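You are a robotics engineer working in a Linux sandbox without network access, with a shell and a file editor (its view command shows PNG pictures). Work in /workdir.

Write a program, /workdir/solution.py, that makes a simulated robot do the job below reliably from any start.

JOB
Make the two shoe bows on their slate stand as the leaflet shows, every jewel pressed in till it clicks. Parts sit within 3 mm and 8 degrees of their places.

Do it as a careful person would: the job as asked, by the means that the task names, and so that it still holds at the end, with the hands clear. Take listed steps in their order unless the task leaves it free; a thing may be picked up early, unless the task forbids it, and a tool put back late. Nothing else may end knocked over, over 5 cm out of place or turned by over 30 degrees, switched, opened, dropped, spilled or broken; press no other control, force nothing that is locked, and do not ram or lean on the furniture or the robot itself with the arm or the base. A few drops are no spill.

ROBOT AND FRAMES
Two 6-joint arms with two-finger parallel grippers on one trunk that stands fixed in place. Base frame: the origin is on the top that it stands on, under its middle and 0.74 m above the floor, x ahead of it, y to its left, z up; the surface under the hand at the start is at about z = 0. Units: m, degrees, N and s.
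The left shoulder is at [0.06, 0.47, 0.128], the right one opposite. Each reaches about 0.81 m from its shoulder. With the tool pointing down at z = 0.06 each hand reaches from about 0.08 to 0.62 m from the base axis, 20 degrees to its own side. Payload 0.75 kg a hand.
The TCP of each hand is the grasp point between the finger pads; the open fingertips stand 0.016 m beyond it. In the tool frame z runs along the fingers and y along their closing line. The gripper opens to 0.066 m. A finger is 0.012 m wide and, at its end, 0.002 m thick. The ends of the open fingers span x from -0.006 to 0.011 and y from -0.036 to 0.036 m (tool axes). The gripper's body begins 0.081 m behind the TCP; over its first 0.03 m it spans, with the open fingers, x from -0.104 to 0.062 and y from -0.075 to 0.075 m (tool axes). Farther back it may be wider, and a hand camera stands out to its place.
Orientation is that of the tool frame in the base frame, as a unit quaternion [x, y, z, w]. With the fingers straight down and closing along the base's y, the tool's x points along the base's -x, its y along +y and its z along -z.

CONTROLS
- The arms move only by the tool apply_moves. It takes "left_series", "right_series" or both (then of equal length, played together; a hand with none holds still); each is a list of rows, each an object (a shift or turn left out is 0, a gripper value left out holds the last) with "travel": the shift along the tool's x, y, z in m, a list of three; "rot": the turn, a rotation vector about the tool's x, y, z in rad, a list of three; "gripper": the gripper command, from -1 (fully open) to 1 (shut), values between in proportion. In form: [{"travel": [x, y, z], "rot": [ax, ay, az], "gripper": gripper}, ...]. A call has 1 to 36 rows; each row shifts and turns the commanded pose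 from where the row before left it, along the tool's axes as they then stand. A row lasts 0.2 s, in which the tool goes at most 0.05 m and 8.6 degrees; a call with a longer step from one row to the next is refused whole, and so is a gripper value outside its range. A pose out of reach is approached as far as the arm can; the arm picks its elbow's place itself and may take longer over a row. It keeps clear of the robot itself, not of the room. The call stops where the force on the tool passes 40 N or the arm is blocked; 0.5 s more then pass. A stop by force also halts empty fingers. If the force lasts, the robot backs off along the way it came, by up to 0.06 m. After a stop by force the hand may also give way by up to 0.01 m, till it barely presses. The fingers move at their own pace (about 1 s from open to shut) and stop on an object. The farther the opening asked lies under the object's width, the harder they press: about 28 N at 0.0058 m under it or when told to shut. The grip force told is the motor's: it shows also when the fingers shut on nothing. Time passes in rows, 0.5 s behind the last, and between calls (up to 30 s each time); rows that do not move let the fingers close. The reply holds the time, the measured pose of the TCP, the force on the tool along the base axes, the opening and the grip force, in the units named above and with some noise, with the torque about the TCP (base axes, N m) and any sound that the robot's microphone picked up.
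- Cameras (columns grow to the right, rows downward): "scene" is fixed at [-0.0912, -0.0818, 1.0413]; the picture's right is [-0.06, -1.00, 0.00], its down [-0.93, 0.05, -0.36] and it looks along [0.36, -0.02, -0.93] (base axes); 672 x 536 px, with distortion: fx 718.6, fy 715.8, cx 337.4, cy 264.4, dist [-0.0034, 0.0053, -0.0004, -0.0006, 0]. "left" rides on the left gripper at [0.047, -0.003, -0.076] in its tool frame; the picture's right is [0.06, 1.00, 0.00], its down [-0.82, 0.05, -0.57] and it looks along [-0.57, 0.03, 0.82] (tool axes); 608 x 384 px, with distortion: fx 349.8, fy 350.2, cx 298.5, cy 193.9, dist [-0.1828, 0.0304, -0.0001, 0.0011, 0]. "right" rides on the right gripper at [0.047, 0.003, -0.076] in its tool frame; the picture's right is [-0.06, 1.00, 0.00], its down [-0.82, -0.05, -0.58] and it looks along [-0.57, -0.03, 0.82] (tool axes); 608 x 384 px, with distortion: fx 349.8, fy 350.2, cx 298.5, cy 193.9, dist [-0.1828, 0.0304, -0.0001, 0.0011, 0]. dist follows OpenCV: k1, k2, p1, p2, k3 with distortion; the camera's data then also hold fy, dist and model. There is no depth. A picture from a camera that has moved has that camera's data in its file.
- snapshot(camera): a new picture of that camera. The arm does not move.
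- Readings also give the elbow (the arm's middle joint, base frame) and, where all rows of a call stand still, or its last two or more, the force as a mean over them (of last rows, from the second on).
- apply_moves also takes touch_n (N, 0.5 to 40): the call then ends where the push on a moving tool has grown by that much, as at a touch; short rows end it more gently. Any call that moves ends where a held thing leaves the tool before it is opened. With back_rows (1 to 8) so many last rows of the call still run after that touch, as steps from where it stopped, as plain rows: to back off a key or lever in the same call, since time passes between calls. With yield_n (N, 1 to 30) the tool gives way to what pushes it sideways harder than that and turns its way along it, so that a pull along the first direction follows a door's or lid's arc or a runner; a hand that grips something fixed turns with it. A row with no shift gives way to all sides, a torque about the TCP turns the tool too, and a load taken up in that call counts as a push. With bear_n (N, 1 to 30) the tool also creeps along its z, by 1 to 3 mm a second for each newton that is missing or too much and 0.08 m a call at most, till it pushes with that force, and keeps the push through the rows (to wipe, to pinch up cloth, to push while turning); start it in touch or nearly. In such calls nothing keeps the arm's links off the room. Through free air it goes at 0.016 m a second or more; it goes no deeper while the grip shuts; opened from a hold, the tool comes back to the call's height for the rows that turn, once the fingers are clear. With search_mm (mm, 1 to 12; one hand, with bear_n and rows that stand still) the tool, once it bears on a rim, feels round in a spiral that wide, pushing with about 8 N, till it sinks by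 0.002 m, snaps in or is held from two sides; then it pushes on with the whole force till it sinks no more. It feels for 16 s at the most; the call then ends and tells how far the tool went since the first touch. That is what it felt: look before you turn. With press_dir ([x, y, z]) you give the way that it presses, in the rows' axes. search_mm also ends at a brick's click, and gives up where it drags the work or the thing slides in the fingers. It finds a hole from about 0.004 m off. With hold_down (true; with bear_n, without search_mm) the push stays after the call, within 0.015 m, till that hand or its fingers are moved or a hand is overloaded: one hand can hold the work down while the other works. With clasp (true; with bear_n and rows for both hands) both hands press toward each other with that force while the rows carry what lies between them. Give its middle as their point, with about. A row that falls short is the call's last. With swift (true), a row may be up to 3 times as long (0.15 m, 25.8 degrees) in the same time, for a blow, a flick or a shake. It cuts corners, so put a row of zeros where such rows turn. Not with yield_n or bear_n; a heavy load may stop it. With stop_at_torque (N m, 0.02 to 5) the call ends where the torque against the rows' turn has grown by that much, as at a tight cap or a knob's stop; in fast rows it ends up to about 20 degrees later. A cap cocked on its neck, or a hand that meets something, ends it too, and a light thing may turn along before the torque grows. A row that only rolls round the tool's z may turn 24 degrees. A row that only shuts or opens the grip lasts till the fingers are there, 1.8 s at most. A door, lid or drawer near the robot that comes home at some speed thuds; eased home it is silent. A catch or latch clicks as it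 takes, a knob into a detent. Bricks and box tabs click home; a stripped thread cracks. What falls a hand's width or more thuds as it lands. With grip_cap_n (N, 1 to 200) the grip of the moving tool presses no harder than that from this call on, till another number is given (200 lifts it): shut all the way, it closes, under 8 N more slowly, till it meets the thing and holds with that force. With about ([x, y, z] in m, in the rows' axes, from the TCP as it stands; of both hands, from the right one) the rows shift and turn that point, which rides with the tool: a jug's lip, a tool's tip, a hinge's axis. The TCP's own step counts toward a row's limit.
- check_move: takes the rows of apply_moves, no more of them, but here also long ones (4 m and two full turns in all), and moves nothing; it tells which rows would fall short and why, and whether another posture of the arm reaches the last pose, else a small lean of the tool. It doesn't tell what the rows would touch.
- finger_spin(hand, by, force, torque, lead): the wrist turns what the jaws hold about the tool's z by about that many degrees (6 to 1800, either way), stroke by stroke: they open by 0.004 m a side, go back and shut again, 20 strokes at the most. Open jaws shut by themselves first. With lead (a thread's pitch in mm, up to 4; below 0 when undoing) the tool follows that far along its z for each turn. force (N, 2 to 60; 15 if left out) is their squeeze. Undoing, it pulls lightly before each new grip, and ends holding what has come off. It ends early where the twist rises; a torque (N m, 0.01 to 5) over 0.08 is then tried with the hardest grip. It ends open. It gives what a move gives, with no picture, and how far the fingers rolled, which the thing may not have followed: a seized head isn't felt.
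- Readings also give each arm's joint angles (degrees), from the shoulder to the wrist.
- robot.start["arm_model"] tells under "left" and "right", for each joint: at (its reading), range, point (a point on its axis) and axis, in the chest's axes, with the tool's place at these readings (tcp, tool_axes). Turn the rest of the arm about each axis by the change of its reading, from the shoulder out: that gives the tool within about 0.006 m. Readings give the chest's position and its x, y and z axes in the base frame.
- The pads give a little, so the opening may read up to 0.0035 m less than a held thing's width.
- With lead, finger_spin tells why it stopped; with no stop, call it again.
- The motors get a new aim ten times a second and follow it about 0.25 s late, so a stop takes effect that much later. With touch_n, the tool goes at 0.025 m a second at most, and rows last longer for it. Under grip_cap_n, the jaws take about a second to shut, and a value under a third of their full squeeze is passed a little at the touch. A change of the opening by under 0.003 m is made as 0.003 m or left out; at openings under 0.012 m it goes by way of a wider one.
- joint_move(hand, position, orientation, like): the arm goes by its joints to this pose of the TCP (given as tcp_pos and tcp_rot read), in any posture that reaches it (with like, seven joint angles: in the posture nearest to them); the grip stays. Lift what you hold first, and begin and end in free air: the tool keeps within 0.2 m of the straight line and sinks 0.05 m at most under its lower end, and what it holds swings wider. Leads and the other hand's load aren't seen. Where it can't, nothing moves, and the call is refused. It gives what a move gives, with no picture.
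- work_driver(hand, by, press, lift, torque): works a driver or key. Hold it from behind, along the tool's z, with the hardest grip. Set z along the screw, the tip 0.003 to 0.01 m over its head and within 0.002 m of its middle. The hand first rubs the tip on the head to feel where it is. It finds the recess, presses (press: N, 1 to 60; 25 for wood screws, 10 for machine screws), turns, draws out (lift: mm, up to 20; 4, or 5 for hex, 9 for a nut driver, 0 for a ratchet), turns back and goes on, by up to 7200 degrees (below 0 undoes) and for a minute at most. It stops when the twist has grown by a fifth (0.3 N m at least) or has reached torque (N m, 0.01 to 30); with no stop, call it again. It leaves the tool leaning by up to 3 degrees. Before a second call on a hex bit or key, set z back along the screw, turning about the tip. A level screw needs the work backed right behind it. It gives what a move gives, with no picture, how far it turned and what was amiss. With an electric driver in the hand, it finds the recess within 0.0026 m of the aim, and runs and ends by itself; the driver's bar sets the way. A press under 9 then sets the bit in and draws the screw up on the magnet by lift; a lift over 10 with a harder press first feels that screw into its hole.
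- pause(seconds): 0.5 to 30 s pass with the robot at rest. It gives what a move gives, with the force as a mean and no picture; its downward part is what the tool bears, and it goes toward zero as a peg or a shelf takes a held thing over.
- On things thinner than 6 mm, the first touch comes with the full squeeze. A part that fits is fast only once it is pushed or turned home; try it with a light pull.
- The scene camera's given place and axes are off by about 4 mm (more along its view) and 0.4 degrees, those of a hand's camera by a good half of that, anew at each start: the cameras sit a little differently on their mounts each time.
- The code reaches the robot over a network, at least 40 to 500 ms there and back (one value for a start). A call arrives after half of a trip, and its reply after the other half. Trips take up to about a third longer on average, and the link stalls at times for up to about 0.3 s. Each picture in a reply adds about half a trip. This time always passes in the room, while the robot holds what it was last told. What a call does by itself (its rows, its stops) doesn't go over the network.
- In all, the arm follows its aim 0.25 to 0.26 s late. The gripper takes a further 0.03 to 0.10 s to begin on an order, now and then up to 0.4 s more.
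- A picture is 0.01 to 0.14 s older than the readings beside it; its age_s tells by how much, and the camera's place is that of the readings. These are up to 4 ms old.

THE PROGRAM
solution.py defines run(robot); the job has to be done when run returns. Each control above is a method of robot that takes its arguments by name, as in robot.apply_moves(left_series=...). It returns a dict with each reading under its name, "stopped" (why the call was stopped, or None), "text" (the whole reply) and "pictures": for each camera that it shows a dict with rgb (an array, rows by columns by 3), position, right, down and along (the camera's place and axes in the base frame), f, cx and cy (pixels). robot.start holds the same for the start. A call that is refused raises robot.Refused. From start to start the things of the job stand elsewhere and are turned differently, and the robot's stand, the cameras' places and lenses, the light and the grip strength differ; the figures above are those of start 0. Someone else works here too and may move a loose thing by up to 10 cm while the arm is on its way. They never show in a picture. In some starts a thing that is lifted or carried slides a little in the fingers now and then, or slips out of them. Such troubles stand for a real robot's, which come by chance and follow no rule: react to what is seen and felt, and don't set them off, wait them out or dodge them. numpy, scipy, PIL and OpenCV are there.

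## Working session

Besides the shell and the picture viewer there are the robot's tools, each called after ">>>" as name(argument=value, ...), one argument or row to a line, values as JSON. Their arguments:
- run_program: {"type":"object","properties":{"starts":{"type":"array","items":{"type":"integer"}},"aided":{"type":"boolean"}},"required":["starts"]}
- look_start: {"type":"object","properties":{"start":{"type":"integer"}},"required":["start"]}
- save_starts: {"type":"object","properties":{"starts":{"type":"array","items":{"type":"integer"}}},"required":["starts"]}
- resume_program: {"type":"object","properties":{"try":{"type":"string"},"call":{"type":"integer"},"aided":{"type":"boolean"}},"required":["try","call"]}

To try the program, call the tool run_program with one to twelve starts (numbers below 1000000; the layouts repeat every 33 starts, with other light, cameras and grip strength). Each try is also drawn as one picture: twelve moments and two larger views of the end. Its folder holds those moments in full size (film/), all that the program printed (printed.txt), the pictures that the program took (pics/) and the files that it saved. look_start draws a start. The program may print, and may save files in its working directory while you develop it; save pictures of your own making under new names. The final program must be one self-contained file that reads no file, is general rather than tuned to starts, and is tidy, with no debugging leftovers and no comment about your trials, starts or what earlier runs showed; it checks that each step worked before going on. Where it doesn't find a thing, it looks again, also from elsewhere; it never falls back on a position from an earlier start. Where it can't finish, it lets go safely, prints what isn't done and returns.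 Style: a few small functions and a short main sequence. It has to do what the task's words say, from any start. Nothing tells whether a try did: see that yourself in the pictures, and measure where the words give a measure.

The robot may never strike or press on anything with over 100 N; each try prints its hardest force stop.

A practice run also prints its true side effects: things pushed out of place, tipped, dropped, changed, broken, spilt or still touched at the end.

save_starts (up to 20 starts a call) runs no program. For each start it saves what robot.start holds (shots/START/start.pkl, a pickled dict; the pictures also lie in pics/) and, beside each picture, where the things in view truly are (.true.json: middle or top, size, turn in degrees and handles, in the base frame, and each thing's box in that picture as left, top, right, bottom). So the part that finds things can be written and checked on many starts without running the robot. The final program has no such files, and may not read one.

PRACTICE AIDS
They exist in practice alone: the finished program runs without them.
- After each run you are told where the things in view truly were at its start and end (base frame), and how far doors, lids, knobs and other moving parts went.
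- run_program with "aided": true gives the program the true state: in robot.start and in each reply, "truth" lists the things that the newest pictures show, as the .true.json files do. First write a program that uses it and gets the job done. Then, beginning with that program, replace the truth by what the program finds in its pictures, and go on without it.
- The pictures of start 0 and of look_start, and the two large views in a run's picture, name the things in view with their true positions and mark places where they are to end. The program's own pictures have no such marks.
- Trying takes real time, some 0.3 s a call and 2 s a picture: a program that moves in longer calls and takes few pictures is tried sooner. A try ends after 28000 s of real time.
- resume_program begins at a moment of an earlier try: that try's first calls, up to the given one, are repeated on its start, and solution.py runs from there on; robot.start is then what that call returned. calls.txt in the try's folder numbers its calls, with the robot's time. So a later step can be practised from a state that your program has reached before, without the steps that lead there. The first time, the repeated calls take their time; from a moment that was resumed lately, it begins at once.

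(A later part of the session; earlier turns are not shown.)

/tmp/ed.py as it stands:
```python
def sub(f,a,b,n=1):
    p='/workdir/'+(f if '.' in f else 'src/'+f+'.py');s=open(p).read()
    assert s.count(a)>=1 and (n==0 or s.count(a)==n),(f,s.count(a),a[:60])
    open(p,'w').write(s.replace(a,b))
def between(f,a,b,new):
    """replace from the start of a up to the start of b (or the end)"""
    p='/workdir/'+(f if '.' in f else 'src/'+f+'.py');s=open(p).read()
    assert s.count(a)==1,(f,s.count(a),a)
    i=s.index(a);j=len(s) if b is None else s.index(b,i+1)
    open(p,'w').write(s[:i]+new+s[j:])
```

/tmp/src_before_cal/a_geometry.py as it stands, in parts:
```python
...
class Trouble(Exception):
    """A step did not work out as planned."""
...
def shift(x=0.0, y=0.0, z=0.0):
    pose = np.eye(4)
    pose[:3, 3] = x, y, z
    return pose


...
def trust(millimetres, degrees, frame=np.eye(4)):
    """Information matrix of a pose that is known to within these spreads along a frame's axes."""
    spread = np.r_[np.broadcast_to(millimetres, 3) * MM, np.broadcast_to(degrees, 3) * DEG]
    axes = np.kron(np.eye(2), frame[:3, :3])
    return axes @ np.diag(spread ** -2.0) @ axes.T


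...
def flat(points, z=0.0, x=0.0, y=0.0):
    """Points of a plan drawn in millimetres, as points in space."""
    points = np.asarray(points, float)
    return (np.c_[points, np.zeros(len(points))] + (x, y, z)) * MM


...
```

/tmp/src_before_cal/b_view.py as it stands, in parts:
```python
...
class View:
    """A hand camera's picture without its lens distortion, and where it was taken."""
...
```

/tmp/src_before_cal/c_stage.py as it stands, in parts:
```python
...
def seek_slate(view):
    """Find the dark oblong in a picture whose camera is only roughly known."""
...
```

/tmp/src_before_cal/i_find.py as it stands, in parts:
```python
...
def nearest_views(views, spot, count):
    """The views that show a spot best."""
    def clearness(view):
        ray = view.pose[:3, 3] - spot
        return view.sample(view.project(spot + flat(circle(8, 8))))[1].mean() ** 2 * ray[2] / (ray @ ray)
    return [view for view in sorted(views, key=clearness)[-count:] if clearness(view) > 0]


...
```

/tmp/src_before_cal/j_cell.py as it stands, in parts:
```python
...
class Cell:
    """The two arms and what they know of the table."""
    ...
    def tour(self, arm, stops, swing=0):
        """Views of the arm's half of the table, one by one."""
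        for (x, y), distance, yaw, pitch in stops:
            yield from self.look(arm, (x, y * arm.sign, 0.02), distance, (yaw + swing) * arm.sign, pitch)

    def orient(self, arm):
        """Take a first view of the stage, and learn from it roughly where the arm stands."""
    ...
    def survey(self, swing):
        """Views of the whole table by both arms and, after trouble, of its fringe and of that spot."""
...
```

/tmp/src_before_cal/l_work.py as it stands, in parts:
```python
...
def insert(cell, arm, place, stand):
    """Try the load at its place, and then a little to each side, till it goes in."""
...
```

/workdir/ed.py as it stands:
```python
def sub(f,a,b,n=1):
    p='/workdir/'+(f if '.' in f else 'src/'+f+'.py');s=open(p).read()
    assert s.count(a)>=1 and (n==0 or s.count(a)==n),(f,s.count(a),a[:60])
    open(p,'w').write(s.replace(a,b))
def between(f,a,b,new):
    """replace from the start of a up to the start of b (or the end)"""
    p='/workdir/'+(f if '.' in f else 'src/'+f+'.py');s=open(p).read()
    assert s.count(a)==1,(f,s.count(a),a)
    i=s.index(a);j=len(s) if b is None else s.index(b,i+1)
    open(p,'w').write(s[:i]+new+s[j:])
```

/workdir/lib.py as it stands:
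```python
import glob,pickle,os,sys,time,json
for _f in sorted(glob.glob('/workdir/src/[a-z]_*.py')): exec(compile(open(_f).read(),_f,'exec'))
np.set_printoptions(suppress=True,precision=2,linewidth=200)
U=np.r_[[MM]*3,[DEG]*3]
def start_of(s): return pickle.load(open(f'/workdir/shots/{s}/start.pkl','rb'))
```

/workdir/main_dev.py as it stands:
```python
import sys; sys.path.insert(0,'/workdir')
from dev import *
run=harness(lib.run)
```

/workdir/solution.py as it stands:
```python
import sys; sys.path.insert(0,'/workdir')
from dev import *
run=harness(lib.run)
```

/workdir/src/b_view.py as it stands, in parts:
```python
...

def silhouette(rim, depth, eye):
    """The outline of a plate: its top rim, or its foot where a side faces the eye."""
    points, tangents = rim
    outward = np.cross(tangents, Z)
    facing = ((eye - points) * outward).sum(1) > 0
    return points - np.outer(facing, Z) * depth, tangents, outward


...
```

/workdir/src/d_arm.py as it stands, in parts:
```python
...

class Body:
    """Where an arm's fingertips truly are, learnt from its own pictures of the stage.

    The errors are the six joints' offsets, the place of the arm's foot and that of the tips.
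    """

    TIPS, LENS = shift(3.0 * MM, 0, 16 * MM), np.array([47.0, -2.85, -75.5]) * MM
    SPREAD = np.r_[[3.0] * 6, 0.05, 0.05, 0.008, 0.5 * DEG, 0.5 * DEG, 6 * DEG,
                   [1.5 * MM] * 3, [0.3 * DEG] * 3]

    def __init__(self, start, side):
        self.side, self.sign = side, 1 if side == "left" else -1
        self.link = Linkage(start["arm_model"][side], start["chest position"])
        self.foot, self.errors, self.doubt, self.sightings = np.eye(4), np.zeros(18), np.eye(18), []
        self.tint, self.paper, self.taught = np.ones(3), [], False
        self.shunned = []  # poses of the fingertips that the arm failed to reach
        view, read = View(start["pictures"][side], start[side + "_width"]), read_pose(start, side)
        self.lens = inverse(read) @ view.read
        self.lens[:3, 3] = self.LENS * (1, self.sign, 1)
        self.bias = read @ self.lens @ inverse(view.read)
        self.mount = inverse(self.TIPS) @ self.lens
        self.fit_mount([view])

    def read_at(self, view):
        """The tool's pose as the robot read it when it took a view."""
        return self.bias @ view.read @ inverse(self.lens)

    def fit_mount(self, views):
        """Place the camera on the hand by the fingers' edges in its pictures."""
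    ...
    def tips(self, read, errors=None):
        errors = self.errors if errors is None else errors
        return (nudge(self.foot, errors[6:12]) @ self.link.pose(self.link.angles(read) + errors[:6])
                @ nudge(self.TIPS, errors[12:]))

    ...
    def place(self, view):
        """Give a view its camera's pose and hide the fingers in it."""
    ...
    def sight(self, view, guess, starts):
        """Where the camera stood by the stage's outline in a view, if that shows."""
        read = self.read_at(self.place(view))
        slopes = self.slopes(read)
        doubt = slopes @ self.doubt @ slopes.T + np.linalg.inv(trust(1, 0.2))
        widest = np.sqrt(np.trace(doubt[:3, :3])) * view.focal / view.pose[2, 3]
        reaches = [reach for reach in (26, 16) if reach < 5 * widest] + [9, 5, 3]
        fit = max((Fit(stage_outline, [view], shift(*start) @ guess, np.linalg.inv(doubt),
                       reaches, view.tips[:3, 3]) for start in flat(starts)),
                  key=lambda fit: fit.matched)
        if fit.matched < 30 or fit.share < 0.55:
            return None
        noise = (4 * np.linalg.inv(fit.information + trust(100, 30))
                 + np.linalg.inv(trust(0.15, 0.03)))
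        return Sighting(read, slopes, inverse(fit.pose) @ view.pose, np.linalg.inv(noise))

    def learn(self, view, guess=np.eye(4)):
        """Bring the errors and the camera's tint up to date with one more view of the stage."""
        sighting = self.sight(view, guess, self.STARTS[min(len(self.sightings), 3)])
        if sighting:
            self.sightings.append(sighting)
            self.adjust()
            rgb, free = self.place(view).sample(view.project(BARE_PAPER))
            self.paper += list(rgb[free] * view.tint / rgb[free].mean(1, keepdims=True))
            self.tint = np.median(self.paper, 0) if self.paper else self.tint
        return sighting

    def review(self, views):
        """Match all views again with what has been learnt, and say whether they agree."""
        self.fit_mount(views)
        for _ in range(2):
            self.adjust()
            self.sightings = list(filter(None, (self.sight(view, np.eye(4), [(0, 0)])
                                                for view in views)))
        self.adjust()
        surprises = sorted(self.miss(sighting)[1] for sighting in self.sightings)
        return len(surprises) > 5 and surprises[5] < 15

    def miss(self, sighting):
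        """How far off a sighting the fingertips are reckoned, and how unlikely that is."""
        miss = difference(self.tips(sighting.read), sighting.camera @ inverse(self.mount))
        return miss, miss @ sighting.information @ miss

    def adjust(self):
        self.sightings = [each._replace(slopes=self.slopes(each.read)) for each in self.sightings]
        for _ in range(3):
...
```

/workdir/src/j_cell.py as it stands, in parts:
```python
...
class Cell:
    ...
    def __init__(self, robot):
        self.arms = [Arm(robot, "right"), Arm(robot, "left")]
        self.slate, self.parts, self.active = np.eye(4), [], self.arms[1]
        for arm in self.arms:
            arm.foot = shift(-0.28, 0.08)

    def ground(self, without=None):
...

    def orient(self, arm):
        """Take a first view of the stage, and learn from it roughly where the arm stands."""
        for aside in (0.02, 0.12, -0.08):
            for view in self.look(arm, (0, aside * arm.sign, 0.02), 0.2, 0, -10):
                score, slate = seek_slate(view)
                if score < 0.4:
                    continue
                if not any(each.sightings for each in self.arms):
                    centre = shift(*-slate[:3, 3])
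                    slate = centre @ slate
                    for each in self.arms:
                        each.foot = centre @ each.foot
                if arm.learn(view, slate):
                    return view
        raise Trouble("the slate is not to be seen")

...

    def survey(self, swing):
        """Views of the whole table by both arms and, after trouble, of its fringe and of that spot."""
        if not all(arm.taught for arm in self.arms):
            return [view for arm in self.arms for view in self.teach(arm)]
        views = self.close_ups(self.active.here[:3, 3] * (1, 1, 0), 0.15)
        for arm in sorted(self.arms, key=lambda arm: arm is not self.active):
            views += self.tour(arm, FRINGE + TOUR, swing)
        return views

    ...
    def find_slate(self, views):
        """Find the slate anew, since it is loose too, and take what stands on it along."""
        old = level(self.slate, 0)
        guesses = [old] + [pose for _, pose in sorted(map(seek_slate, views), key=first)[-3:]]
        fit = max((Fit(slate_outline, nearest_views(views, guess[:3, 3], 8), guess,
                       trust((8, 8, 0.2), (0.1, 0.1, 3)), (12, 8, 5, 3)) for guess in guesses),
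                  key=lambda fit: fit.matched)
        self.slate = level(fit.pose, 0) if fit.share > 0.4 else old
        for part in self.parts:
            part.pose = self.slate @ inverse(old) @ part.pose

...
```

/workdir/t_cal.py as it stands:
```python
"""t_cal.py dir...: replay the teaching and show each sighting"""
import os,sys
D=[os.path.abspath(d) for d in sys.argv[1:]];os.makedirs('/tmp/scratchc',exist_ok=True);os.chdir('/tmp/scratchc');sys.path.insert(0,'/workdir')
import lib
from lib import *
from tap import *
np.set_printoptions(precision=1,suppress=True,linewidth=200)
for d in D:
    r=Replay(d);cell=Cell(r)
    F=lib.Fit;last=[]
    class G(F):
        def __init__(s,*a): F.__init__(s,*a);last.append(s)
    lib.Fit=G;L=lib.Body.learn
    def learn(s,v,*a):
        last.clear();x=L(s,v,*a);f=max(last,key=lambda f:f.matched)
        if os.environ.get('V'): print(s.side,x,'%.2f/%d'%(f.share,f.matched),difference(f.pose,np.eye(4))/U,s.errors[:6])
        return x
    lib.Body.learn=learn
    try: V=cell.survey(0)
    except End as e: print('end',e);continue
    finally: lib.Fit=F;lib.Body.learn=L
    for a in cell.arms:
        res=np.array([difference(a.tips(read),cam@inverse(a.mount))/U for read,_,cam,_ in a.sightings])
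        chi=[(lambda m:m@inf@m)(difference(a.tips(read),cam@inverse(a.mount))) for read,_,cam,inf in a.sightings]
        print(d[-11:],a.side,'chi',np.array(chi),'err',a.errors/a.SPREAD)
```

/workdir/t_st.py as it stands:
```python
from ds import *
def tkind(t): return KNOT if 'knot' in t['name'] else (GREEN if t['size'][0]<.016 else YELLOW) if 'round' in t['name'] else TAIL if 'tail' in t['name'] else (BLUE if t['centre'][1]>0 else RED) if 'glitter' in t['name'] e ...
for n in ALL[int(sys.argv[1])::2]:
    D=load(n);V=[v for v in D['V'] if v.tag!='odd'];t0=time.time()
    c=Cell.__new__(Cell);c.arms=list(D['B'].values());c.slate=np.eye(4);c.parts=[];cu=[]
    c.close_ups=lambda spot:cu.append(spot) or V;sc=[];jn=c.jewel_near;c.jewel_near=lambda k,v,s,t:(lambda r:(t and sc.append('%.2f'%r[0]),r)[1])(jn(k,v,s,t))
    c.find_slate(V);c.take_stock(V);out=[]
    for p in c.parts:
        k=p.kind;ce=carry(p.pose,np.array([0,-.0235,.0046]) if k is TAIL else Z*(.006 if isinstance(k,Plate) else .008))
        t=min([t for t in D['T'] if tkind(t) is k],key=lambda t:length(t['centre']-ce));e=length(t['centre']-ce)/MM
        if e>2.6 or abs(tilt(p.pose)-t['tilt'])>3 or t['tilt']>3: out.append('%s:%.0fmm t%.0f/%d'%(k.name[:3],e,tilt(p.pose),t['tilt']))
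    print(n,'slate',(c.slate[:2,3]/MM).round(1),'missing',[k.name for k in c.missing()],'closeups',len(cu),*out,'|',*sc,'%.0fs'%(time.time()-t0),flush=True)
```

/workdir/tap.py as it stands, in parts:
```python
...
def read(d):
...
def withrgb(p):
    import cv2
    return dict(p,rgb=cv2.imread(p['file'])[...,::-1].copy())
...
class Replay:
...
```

```bash
cd /workdir; python3 - <<'E'
from ed import *
sub('d_arm','''class Body:
    """Where an arm's''','''Sighting = namedtuple("Sighting", "read slopes camera information")


class Body:
    """Where an arm's''')
sub('d_arm','''                   [1.5 * MM] * 3, [0.3 * DEG] * 3]
''','''                   [1.5 * MM] * 3, [0.3 * DEG] * 3]
    STARTS = [list(product((0, -15, 15), (0, -15, 15, -30, 30))), [(0, 0), (0, -15), (0, 15)],
              [(0, 0), (0, -15), (0, 15)], [(0, 0)]]  # of the first matches, in millimetres
''')
sub('d_arm','''        self.foot, self.errors, self.doubt, self.sightings = np.eye(4), np.zeros(18), np.eye(18), []
        self.tint, self.paper, self.taught = np.ones(3), [], False
''','''        self.foot = shift(-0.28, 0.08)
        self.forget()
''')
sub('d_arm','''    def read_at(self, view):''','''    def forget(self):
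        self.errors, self.doubt, self.sightings = np.zeros(18), np.eye(18), []
        self.tint, self.paper, self.taught = np.ones(3), [], False

    def read_at(self, view):''')
sub('j_cell','''        for arm in self.arms:
            arm.foot = shift(-0.28, 0.08)
''','')
between('j_cell','    def orient(self, arm):','    def survey(','''    def orient(self, arm, swing):
        """Take a first view of the stage, and learn from it roughly where the arm stands."""
        stops = [((0, aside), 0.2, 0, -10) for aside in (0.02, 0.12, -0.08)]
        for view in self.tour(arm, stops, swing):
            score, slate = seek_slate(view)
            if score < 0.4:
                continue
            if not any(each.sightings for each in self.arms):
                centre = shift(*-slate[:3, 3])
                slate = centre @ slate
                for each in self.arms:
                    each.foot = centre @ each.foot
            if arm.learn(view, slate):
                return view
        raise Trouble("the slate is not to be seen")

    def teach(self, arm, swing):
        """Teach an arm where its fingertips truly are, and give the views taken for it."""
        views = [self.orient(arm, swing)]
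        for view in self.tour(arm, TOUR, swing):
            views.append(view)
            arm.learn(view)
        arm.taught = arm.review(views)
        if not arm.taught:
            arm.forget()
            raise Trouble(f"the {arm.side} hand's pictures of the stage do not agree")
        return map(arm.place, views)

''')
sub('j_cell','self.teach(arm)]','self.teach(arm, swing)]')
s=open('src/d_arm.py').read().rstrip('\n')+'\n';open('src/d_arm.py','w').write(s)
sub('t_cal.py',"print(s.side,x,","print(s.side,bool(x),")
sub('t_cal.py',"    except End as e: print('end',e);continue","    except (End,Trouble) as e: print(d[-11:],'end',e);continue")
E
V=1 python3 t_cal.py runs/023_start27;  python3 t_cal.py runs/019* runs/020* runs/022* runs/023* | sed 's/err.*//'
```

```text
right True 0.94/187 [-0.9 39.4  0.   0.4  0.4  2.4] [-0.3 -0.2  0.2 -0.5  0.2  0.1]
023_start27 end call 4: joint_move ['hand', 'position', 'orientation'] but log has snapshot ['camera']
/019_start0 right chi [3.7 1.3 1.4 2.6 3.9 0.2 1.1 1.7 1.1 0.2] 
/019_start0 left chi [2.2 2.9 2.5 7.5 5.5 2.3 0.4 1.3 1.2] 
/019_start1 right chi [1.2 4.6 1.  1.9 4.3 0.4 0.8 1.  2.6 0.3] 
/019_start1 left chi [1.8 6.9 0.2 6.7 3.6 0.9 2.2 1.4 4. ] 
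019_start10 right chi [0.8 1.5 2.6 2.7 2.6 0.1 0.6 1.3 4.1 0.2] 
019_start10 left chi [14.3  3.3  0.7  1.8  4.4  0.7  2.3  1.4  1.9] 
019_start13 right chi [1.8 1.9 1.3 3.  3.  1.  1.1 1.  3.2 1.1] 
019_start13 left chi [3.7 1.  1.4 2.3 3.5 1.1 5.1 2.  1.4] 
/019_start2 right chi [3.3 0.4 0.6 4.8 4.9 0.8 1.3 1.6 1.9] 
/019_start2 left chi [8.3 0.4 0.7 0.8 3.8 0.4 1.5 3.  1.1] 
/019_start3 right chi [1.8 2.9 0.4 3.8 3.1 0.9 0.6 0.9 4.1 0.4] 
/019_start3 left chi [1.2 1.8 1.1 6.1 3.6 1.4 2.4 4.2 5.4] 
/019_start4 end call 23: joint_move ['hand', 'position', 'orientation'] but log has snapshot ['camera']
/019_start5 right chi [4.5 0.5 1.9 7.3 1.9 0.4 0.6 1.2 1.  0.3] 
/019_start5 left chi [3.  0.6 0.8 0.5 5.9 0.6 1.7 2.5 0.2] 
020_start11 right chi [2.  0.5 0.7 2.  4.7 0.6 0.7 1.1 1.1 0.3] 
020_start11 left chi [2.3 0.7 0.7 2.9 4.1 1.1 0.7 1.7 0.5] 
020_start12 right chi [1.  1.3 0.6 1.7 3.9 0.6 1.2 0.7 1.7] 
020_start12 left chi [1.7 0.7 0.5 1.8 2.6 1.1 0.3 1.5 1. ] 
/020_start2 right chi [4.4 1.3 0.6 5.1 4.8 1.  1.5 0.9 0.2] 
/020_start2 left chi [6.4 0.3 0.6 0.9 4.1 1.3 2.3 4.1 0.5] 
/020_start9 right chi [5.3 1.2 1.4 2.4 2.6 0.7 1.  1.1 1.3 0.2] 
/020_start9 left chi [0.7 0.5 0.7 1.2 2.5 0.8 0.  1.9 0.1] 
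022_start14 right chi [1.9 0.8 1.7 1.9 3.  1.1 1.3 0.9 0.5] 
022_start14 left chi [3.8 1.4 0.3 3.1 3.7 0.6 0.5 1.6 0.2 1.3] 
022_start15 right chi [1.1 1.5 1.9 6.9 0.1 0.1 1.  1.4 0.4] 
022_start15 left chi [ 0.9  0.5  2.9  2.  13.   0.7  1.2  0.8  0.4] 
022_start16 right chi [3.5 1.3 1.6 4.  4.  1.3 0.5 0.8 0.8] 
022_start16 left chi [ 0.8  1.1  1.9 11.2  1.2  1.4  0.6  3.6  0.1] 
022_start18 right chi [1.2 0.5 0.3 1.1 3.5 0.5 2.3 0.8 2.1 0.4] 
022_start18 left chi [2.7 1.4 0.9 1.6 5.3 1.6 0.6 1.7 1.5] 
022_start20 right chi [5.4 3.5 0.9 3.6 2.3 0.3 1.1 2.9 0.6 0.3] 
022_start20 left chi [0.9 0.8 1.4 4.9 7.6 1.7 1.7 2.3 0.5 1. ] 
/022_start6 right chi [2.  2.8 5.3 4.2 5.3 0.7 1.  1.4 2.4] 
/022_start6 left chi [1.7 0.5 0.3 2.5 4.7 0.9 1.7 1.4 0.9] 
/022_start7 right chi [0.9 1.7 0.1 2.4 4.6 0.2 2.2 1.2 1.8] 
/022_start7 left chi [3.2 0.6 0.3 3.8 2.8 1.7 0.2 1.  1. ] 
/022_start8 right chi [0.6 1.3 0.6 2.6 4.8 0.4 1.3 0.4 0.7] 
/022_start8 left chi [2.1 0.8 0.7 2.2 3.6 1.6 1.6 2.5 0.7 0.4] 
023_start18 right chi [1.2 0.8 0.2 0.7 3.7 0.3 2.4 0.7 1.9] 
023_start18 left chi [4.5 2.2 0.6 1.4 5.2 0.9 0.1 1.7 1.3] 
023_start19 right chi [2.2 0.7 0.1 3.1 2.9 1.4 0.4 1.6 1.5 0.7] 
023_start19 left chi [1.3 0.1 2.1 2.9 2.6 1.3 0.3 1.8 0.2] 
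023_start22 right chi [1.7 1.  0.2 3.4 5.3 0.8 0.4 0.7 0.2] 
023_start22 left chi [4.  0.4 2.4 1.8 0.1 0.8 0.5 1.1 0.4] 
023_start23 right chi [4.7 2.  0.3 1.8 3.2 1.  0.5 0.8 1.4] 
023_start23 left chi [0.4 0.3 0.9 5.2 0.8 0.6 0.8 2.1 0.3 0.8] 
023_start26 right chi [0.6 0.8 1.4 8.3 0.8 0.8 0.6 2.  1.  1.2] 
023_start26 left chi [0.9 0.6 0.7 2.7 1.  0.5 0.1 0.8 0.2] 
023_start27 end call 4: joint_move ['hand', 'position', 'orientation'] but log has snapshot ['camera']
023_start28 right chi [0.9 2.1 4.3 5.2 5.2 0.4 0.6 1.7 4.4 0.1] 
023_start28 left chi [2.7 0.9 1.  2.5 4.  1.3 0.3 1.5 0.9] 
/023_start7 right chi [1.2 1.7 0.4 3.7 4.6 0.5 1.3 0.9 3.6] 
/023_start7 left chi [3.7 1.4 0.6 4.3 3.1 1.1 1.4 2.2 0.4] 
```

```bash
cd /workdir; python3 - <<'E'
from ed import *
sub('d_arm','''    STARTS = [list(product((0, -15, 15), (0, -15, 15, -30, 30))), [(0, 0), (0, -15), (0, 15)],
              [(0, 0), (0, -15), (0, 15)], [(0, 0)]]  # of the first matches, in millimetres
''','')
sub('d_arm','''        sighting = self.sight(view, guess, self.STARTS[min(len(self.sightings), 3)])
''','''        across, lengthwise = {0: (15, 45), 1: (0, 15), 2: (0, 15)}.get(len(self.sightings), (0, 0))
        starts = product(range(-across, across + 1, 15), range(-lengthwise, lengthwise + 1, 15))
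        sighting = self.sight(view, guess, sorted(starts, key=length))
''')
E
cat > t_cal5.py <<'E'
"""stored teaching views only: orient/learn/review, optionally with a spoilt first guess"""
import os,sys
D=[os.path.abspath(d) for d in sys.argv[2:]];OFF=float(sys.argv[1]);os.chdir('/tmp/scratchc');sys.path.insert(0,'/workdir')
import lib
from lib import *
from tap import *
np.set_printoptions(precision=1,suppress=True,linewidth=200)
for d in D:
    r=Replay(d);cell=Cell(r);shots={'left':[],'right':[]}
    for n,k,x in r.L:
        if n=='snapshot' and len(shots[k['camera']])<10: shots[k['camera']].append(View(withrgb(x['pictures'][k['camera']]),x[k['camera']+'_width'] if k['camera']+'_width' in x else .066))
    for arm in cell.arms:
        it=iter(shots[arm.side]);calls=[]
        def tour(a,stops,swing=0):
            for _ in stops:
                v=next(it,None)
                if v: yield a.place(v)
        cell.tour=tour
        S=lib.seek_slate
        lib.seek_slate=lambda v:(S(v)[0],S(v)[1])
        L=arm.learn
        arm.learn=lambda v,g=None:L(v) if g is None else L(v,shift(y=OFF*MM)@g)
        t=time.process_time()
        try: list(cell.teach(arm,0));ok='ok'
        except Trouble as e: ok=str(e)[:30]
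        lib.seek_slate=S
        print(d[-11:],arm.side,ok,np.array([arm.miss(s)[1] for s in arm.sightings]),arm.tips(arm.read)[:3,3]/MM,'%.1fs'%(time.process_time()-t))
E
for o in 0 -30 -45 -60 60 90; do echo OFF $o; python3 t_cal5.py $o runs/023_start27 runs/023_start19 runs/022_start14; done
```

```text
OFF 0
023_start27 right ok [2.8 1.  2.5 2.5 0.8 1.8 1.2 0.5 0.3] [ 109.4 -489.8  187.4] 2.9s
023_start27 left ok [1.3 0.8 0.5 0.4 2.8 0.6 0.3 0.8 0.8] [ 17.8 391.4 286.5] 2.9s
023_start19 right ok [2.2 0.7 0.1 3.1 2.9 1.4 0.4 1.6 1.5 0.7] [ 33.8 -76.2 243.2] 2.6s
023_start19 left ok [1.3 0.1 2.1 2.9 2.6 1.3 0.3 1.8 0.2] [ 47.9 205.9 205. ] 2.9s
022_start14 right ok [1.9 0.8 1.7 1.9 3.  1.1 1.3 0.9 0.5] [ 32.9 -72.1 207.5] 2.7s
022_start14 left ok [3.8 1.4 0.3 3.1 3.7 0.6 0.5 1.6 0.2 1.3] [ 57.3 150.9 205.1] 3.1s
OFF -30
023_start27 right ok [2.8 1.  2.5 2.5 0.8 1.8 1.2 0.5 0.3] [ 109.4 -489.8  187.4] 2.6s
023_start27 left ok [1.3 0.8 0.5 0.4 2.8 0.6 0.3 0.8 0.8] [ 17.8 391.4 286.5] 2.4s
023_start19 right ok [2.2 0.7 0.1 3.1 2.9 1.4 0.4 1.6 1.5 0.7] [ 33.8 -76.2 243.2] 2.9s
023_start19 left ok [1.2 0.1 2.1 2.9 2.6 1.3 0.3 1.8 0.2] [ 47.9 205.9 205. ] 2.8s
022_start14 right ok [1.9 0.8 1.7 1.9 3.  1.1 1.3 0.9 0.5] [ 32.9 -72.1 207.5] 2.8s
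022_start14 left ok [3.9 1.4 0.3 3.1 3.7 0.6 0.5 1.6 0.2 1.3] [ 57.3 150.9 205.1] 2.5s
OFF -45
023_start27 right ok [2.2 1.2 1.2 1.9 0.3 0.3 0.4 0.2 0.2] [ 110.1 -448.6  187.1] 3.0s
023_start27 left ok [1.3 0.8 0.5 0.4 2.8 0.6 0.3 0.8 0.8] [ 17.8 391.4 286.5] 2.8s
023_start19 right ok [2.2 0.7 0.1 3.1 2.9 1.4 0.4 1.6 1.5 0.7] [ 33.8 -76.2 243.2] 2.4s
023_start19 left ok [1.2 0.1 2.1 2.9 2.6 1.3 0.3 1.8 0.2] [ 47.9 205.9 205. ] 3.0s
022_start14 right ok [1.9 0.8 1.7 1.9 3.  1.1 1.3 0.9 0.5] [ 32.9 -72.1 207.5] 2.6s
022_start14 left ok [3.9 1.4 0.3 3.1 3.7 0.6 0.5 1.6 0.2 1.3] [ 57.3 150.9 205.1] 2.6s
OFF -60
023_start27 right ok [2.2 1.2 1.2 1.9 0.3 0.3 0.4 0.2 0.2] [ 110.1 -448.6  187.1] 3.0s
023_start27 left ok [1.3 0.8 0.5 0.4 2.8 0.6 0.3 0.8 0.8] [ 17.8 391.4 286.5] 2.3s
023_start19 right ok [2.2 0.7 0.1 3.1 2.9 1.4 0.4 1.6 1.5 0.7] [ 33.8 -76.2 243.2] 3.2s
023_start19 left ok [1.2 0.1 2.1 2.9 2.6 1.3 0.3 1.8 0.2] [ 47.9 205.9 205. ] 2.9s
022_start14 right ok [1.9 0.8 1.7 1.9 3.  1.1 1.3 0.9 0.5] [ 32.9 -72.1 207.5] 2.5s
022_start14 left ok [3.9 1.4 0.3 3.1 3.7 0.6 0.5 1.6 0.2 1.3] [ 57.3 150.9 205.1] 2.9s
OFF 60
023_start27 right ok [2.8 1.  2.5 2.6 0.8 1.8 1.2 0.6 0.3] [ 109.4 -489.8  187.4] 2.5s
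023_start27 left ok [1.3 0.8 0.5 0.4 2.8 0.6 0.3 0.8 0.8] [ 17.8 391.4 286.5] 2.5s
023_start19 right ok [2.2 0.7 0.1 3.1 2.9 1.4 0.4 1.6 1.5 0.7] [ 33.8 -76.2 243.2] 2.1s
023_start19 left ok [1.2 0.1 2.1 2.9 2.6 1.3 0.3 1.8 0.2] [ 47.9 205.9 205. ] 2.7s
022_start14 right ok [1.9 0.8 1.7 1.9 3.  1.2 1.3 0.9 0.5] [ 32.9 -72.1 207.5] 3.0s
022_start14 left ok [3.9 1.4 0.3 3.1 3.7 0.6 0.5 1.6 0.2 1.3] [ 57.3 150.9 205.1] 2.8s
OFF 90
023_start27 right ok [2.8 1.  2.5 2.6 0.8 1.8 1.2 0.6 0.3] [ 109.4 -489.8  187.4] 2.9s
023_start27 left ok [1.2 0.9 0.4 0.3 2.8 0.6 0.3 0.8 0.9] [ 17.8 391.4 286.5] 2.8s
023_start19 right ok [2.2 0.7 0.1 2.7 3.  1.4 0.3 1.7 1.4 0.7] [ 33.8 -76.2 243.2] 2.4s
023_start19 left ok [5.7 1.2 5.  0.6 0.2 0.6 0.3] [ 48.4 139.5 205.2] 3.0s
022_start14 right ok [38.6 15.3 11.9 31.5  2.4  7.  11.9  4.6  1.8] [ 32.8 -79.9 208.8] 2.9s
022_start14 left ok [3.8 1.4 0.3 3.1 3.8 0.6 0.6 1.6 0.2 1.3] [ 57.3 150.9 205.1] 3.0s
```

```bash
cd /workdir; python3 - <<'E'
from ed import *
between('d_arm','    def review(self, views):','    def miss(self','''    def review(self, views):
        """Match all views again with what has been learnt, and say whether they agree.

        A shadow can pass for the slate's end in one view, so other places along it are tried.
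        """
        self.fit_mount(views)
        self.adjust()
        views = list(map(self.place, views))
        stage = best_fit(Fit(stage_outline, views, shift(y=y * MM), trust(8, 0.3), (16, 9, 5, 3))
                         for y in sorted(range(-75, 76, 15), key=abs)).pose
        for guess in (stage, np.eye(4)):
            sightings = (self.sight(view, guess, [(0, 0)]) for view in views)
            self.sightings = list(filter(None, sightings))
            self.adjust()
        surprises = sorted(self.miss(sighting)[1] for sighting in self.sightings)
        return len(surprises) > 5 and surprises[5] < 9

''')
sub('d_arm','''        fit = max((Fit(stage_outline, [view], shift(*start) @ guess, np.linalg.inv(doubt),
                       reaches, view.tips[:3, 3]) for start in flat(starts)),
                  key=lambda fit: fit.matched)
''','''        fit = best_fit(Fit(stage_outline, [view], shift(*start) @ guess, np.linalg.inv(doubt),
                           reaches, view.tips[:3, 3]) for start in flat(starts))
''')
sub('b_view','''def silhouette(rim''','''def best_fit(fits):
    return max(fits, key=lambda fit: fit.matched)


def silhouette(rim''')
sub('j_cell','''        fit = max((Fit(slate_outline, nearest_views(views, guess[:3, 3], 8), guess,
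                       trust((8, 8, 0.2), (0.1, 0.1, 3)), (12, 8, 5, 3)) for guess in guesses),
                  key=lambda fit: fit.matched)
''','''        fit = best_fit(Fit(slate_outline, nearest_views(views, guess[:3, 3], 8), guess,
                           trust((8, 8, 0.2), (0.1, 0.1, 3)), (12, 8, 5, 3)) for guess in guesses)
''')
E
for o in 0 -45 -90 90; do echo OFF $o; python3 t_cal5.py $o runs/023_start27 runs/023_start19 runs/022_start14; done
```

```text
OFF 0
023_start27 right ok [2.8 1.  2.5 2.6 0.8 1.8 1.2 0.6 0.3] [ 109.4 -489.8  187.4] 5.4s
023_start27 left ok [1.2 0.9 0.4 0.3 2.8 0.6 0.3 0.8 0.9] [ 17.8 391.4 286.5] 5.4s
023_start19 right ok [2.1 0.7 0.1 3.1 2.8 1.4 0.4 1.5 1.5 0.7] [ 33.8 -76.2 243.2] 5.1s
023_start19 left ok [1.3 0.1 2.1 2.8 2.5 1.3 0.3 1.8 0.2] [ 47.9 205.9 205. ] 5.6s
022_start14 right ok [1.9 0.8 1.7 1.9 3.  1.1 1.3 0.9 0.5] [ 32.9 -72.1 207.5] 4.8s
022_start14 left ok [3.7 1.4 0.3 3.1 3.7 0.6 0.6 1.6 0.2 1.3] [ 57.3 150.9 205.1] 5.8s
OFF -45
023_start27 right ok [2.8 1.  2.5 2.6 0.8 1.8 1.2 0.6 0.3] [ 109.4 -489.8  187.4] 5.1s
023_start27 left ok [1.3 0.8 0.5 0.3 2.8 0.6 0.3 0.8 0.8] [ 17.8 391.4 286.5] 5.0s
023_start19 right ok [2.1 0.7 0.1 3.1 2.9 1.4 0.4 1.5 1.5 0.7] [ 33.8 -76.2 243.2] 5.3s
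023_start19 left ok [1.3 0.1 2.1 2.8 2.5 1.3 0.3 1.8 0.2] [ 47.9 205.9 205. ] 5.1s
022_start14 right ok [1.9 0.8 1.7 1.9 3.  1.1 1.3 0.9 0.5] [ 32.9 -72.1 207.5] 5.1s
022_start14 left ok [3.7 1.4 0.3 3.1 3.7 0.6 0.5 1.6 0.2 1.3] [ 57.3 150.9 205.1] 5.0s
OFF -90
023_start27 right ok [2.8 1.  2.5 2.6 0.8 1.8 1.2 0.6 0.3] [ 109.4 -489.8  187.4] 5.1s
023_start27 left ok [1.2 0.8 0.5 0.3 2.8 0.6 0.3 0.8 0.8] [ 17.8 391.4 286.5] 5.2s
023_start19 right ok [2.9 0.9 0.2 2.4 2.2 1.4 0.3 1.6 1.2 0.8] [ 33.8 -76.  243.2] 4.2s
023_start19 left ok [1.3 0.1 2.1 2.8 2.9 1.3 0.2 1.8 0.2] [ 47.9 205.9 205. ] 5.0s
022_start14 right ok [1.8 1.  1.8 1.8 3.1 1.3 1.  0.9 1.1] [ 32.8 -72.1 207.6] 5.4s
022_start14 left ok [4.4 1.4 0.3 3.  3.7 0.6 0.5 1.6 0.2 1.3] [ 57.3 150.9 205.1] 5.5s
OFF 90
023_start27 right ok [2.8 1.  2.5 2.6 0.8 1.8 1.2 0.6 0.3] [ 109.4 -489.8  187.4] 4.8s
023_start27 left ok [1.2 0.8 0.4 0.3 2.8 0.6 0.3 0.8 0.9] [ 17.8 391.4 286.5] 5.5s
023_start19 right ok [2.5 0.7 0.2 2.4 2.1 1.3 0.3 1.6 1.3 0.7] [ 33.9 -76.  243.2] 5.6s
023_start19 left ok [1.3 0.1 2.1 2.8 2.8 1.3 0.3 1.8 0.2] [ 47.9 205.9 205. ] 4.8s
022_start14 right ok [1.7 1.1 2.  2.  4.  0.8 1.  1.1 1.9] [ 32.8 -71.9 207.6] 5.4s
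022_start14 left ok [3.7 1.4 0.3 3.1 3.7 0.6 0.6 1.6 0.2 1.3] [ 57.3 150.9 205.1] 5.6s
```

```bash
cd /workdir; cp main_dev.py solution.py; python3 t_st.py 0 2>&1 | tail -8
```

```text
3 slate [-0.1 -0. ] missing [] closeups 2 kno:1mm t32/29 yel:0mm t140/139 | 1.31 1.33 0.18 -0.20 -42.52 1.32 1.47 36s
6 slate [ 0. -0.] missing [] closeups 1 tai:1mm t11/11 yel:1mm t138/139 | -1.69 -43.28 -20.30 -0.03 -0.06 1.11 1.13 22s
8 slate [-0.   0.1] missing [] closeups 1 gre:1mm t180/180 | 1.03 1.05 19s
14 slate [-0.   0.3] missing ['yellow jewel'] closeups 2 gre:57mm t143/180 | 0.31 0.37 0.21 0.89 0.42 -0.01 0.99 -0.25 0.07 0.13 0.03 0.54 -0.94 -0.04 -0.05 0.12 0.05 0.48 -0.31 -0.16 -0.79 0.29 0.16 0.04 0.28 0.21 0.42 0.99 0.73 68s
18 slate [-0.1 -0. ] missing [] closeups 1 yel:1mm t180/180 | -0.65 0.07 0.11 -0.04 -0.14 -0.16 -0.09 0.12 1.27 1.28 28s
22 slate [ 0.  -0.1] missing [] closeups 1 yel:1mm t126/128 | -1.85 -41.27 -0.00 0.28 -1.28 0.07 0.31 1.42 1.45 26s
26 slate [0.  0.1] missing [] closeups 2 tai:1mm t10/11 gre:0mm t180/180 gre:0mm t180/180 | 1.11 1.13 1.07 1.09 20s
28 slate [-0.1  0. ] missing [] closeups 2 tai:1mm t15/15 tai:1mm t10/10 gre:1mm t165/169 yel:2mm t90/90 | 0.16 0.20 0.23 1.06 1.06 -0.11 1.00 1.01 28s
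```

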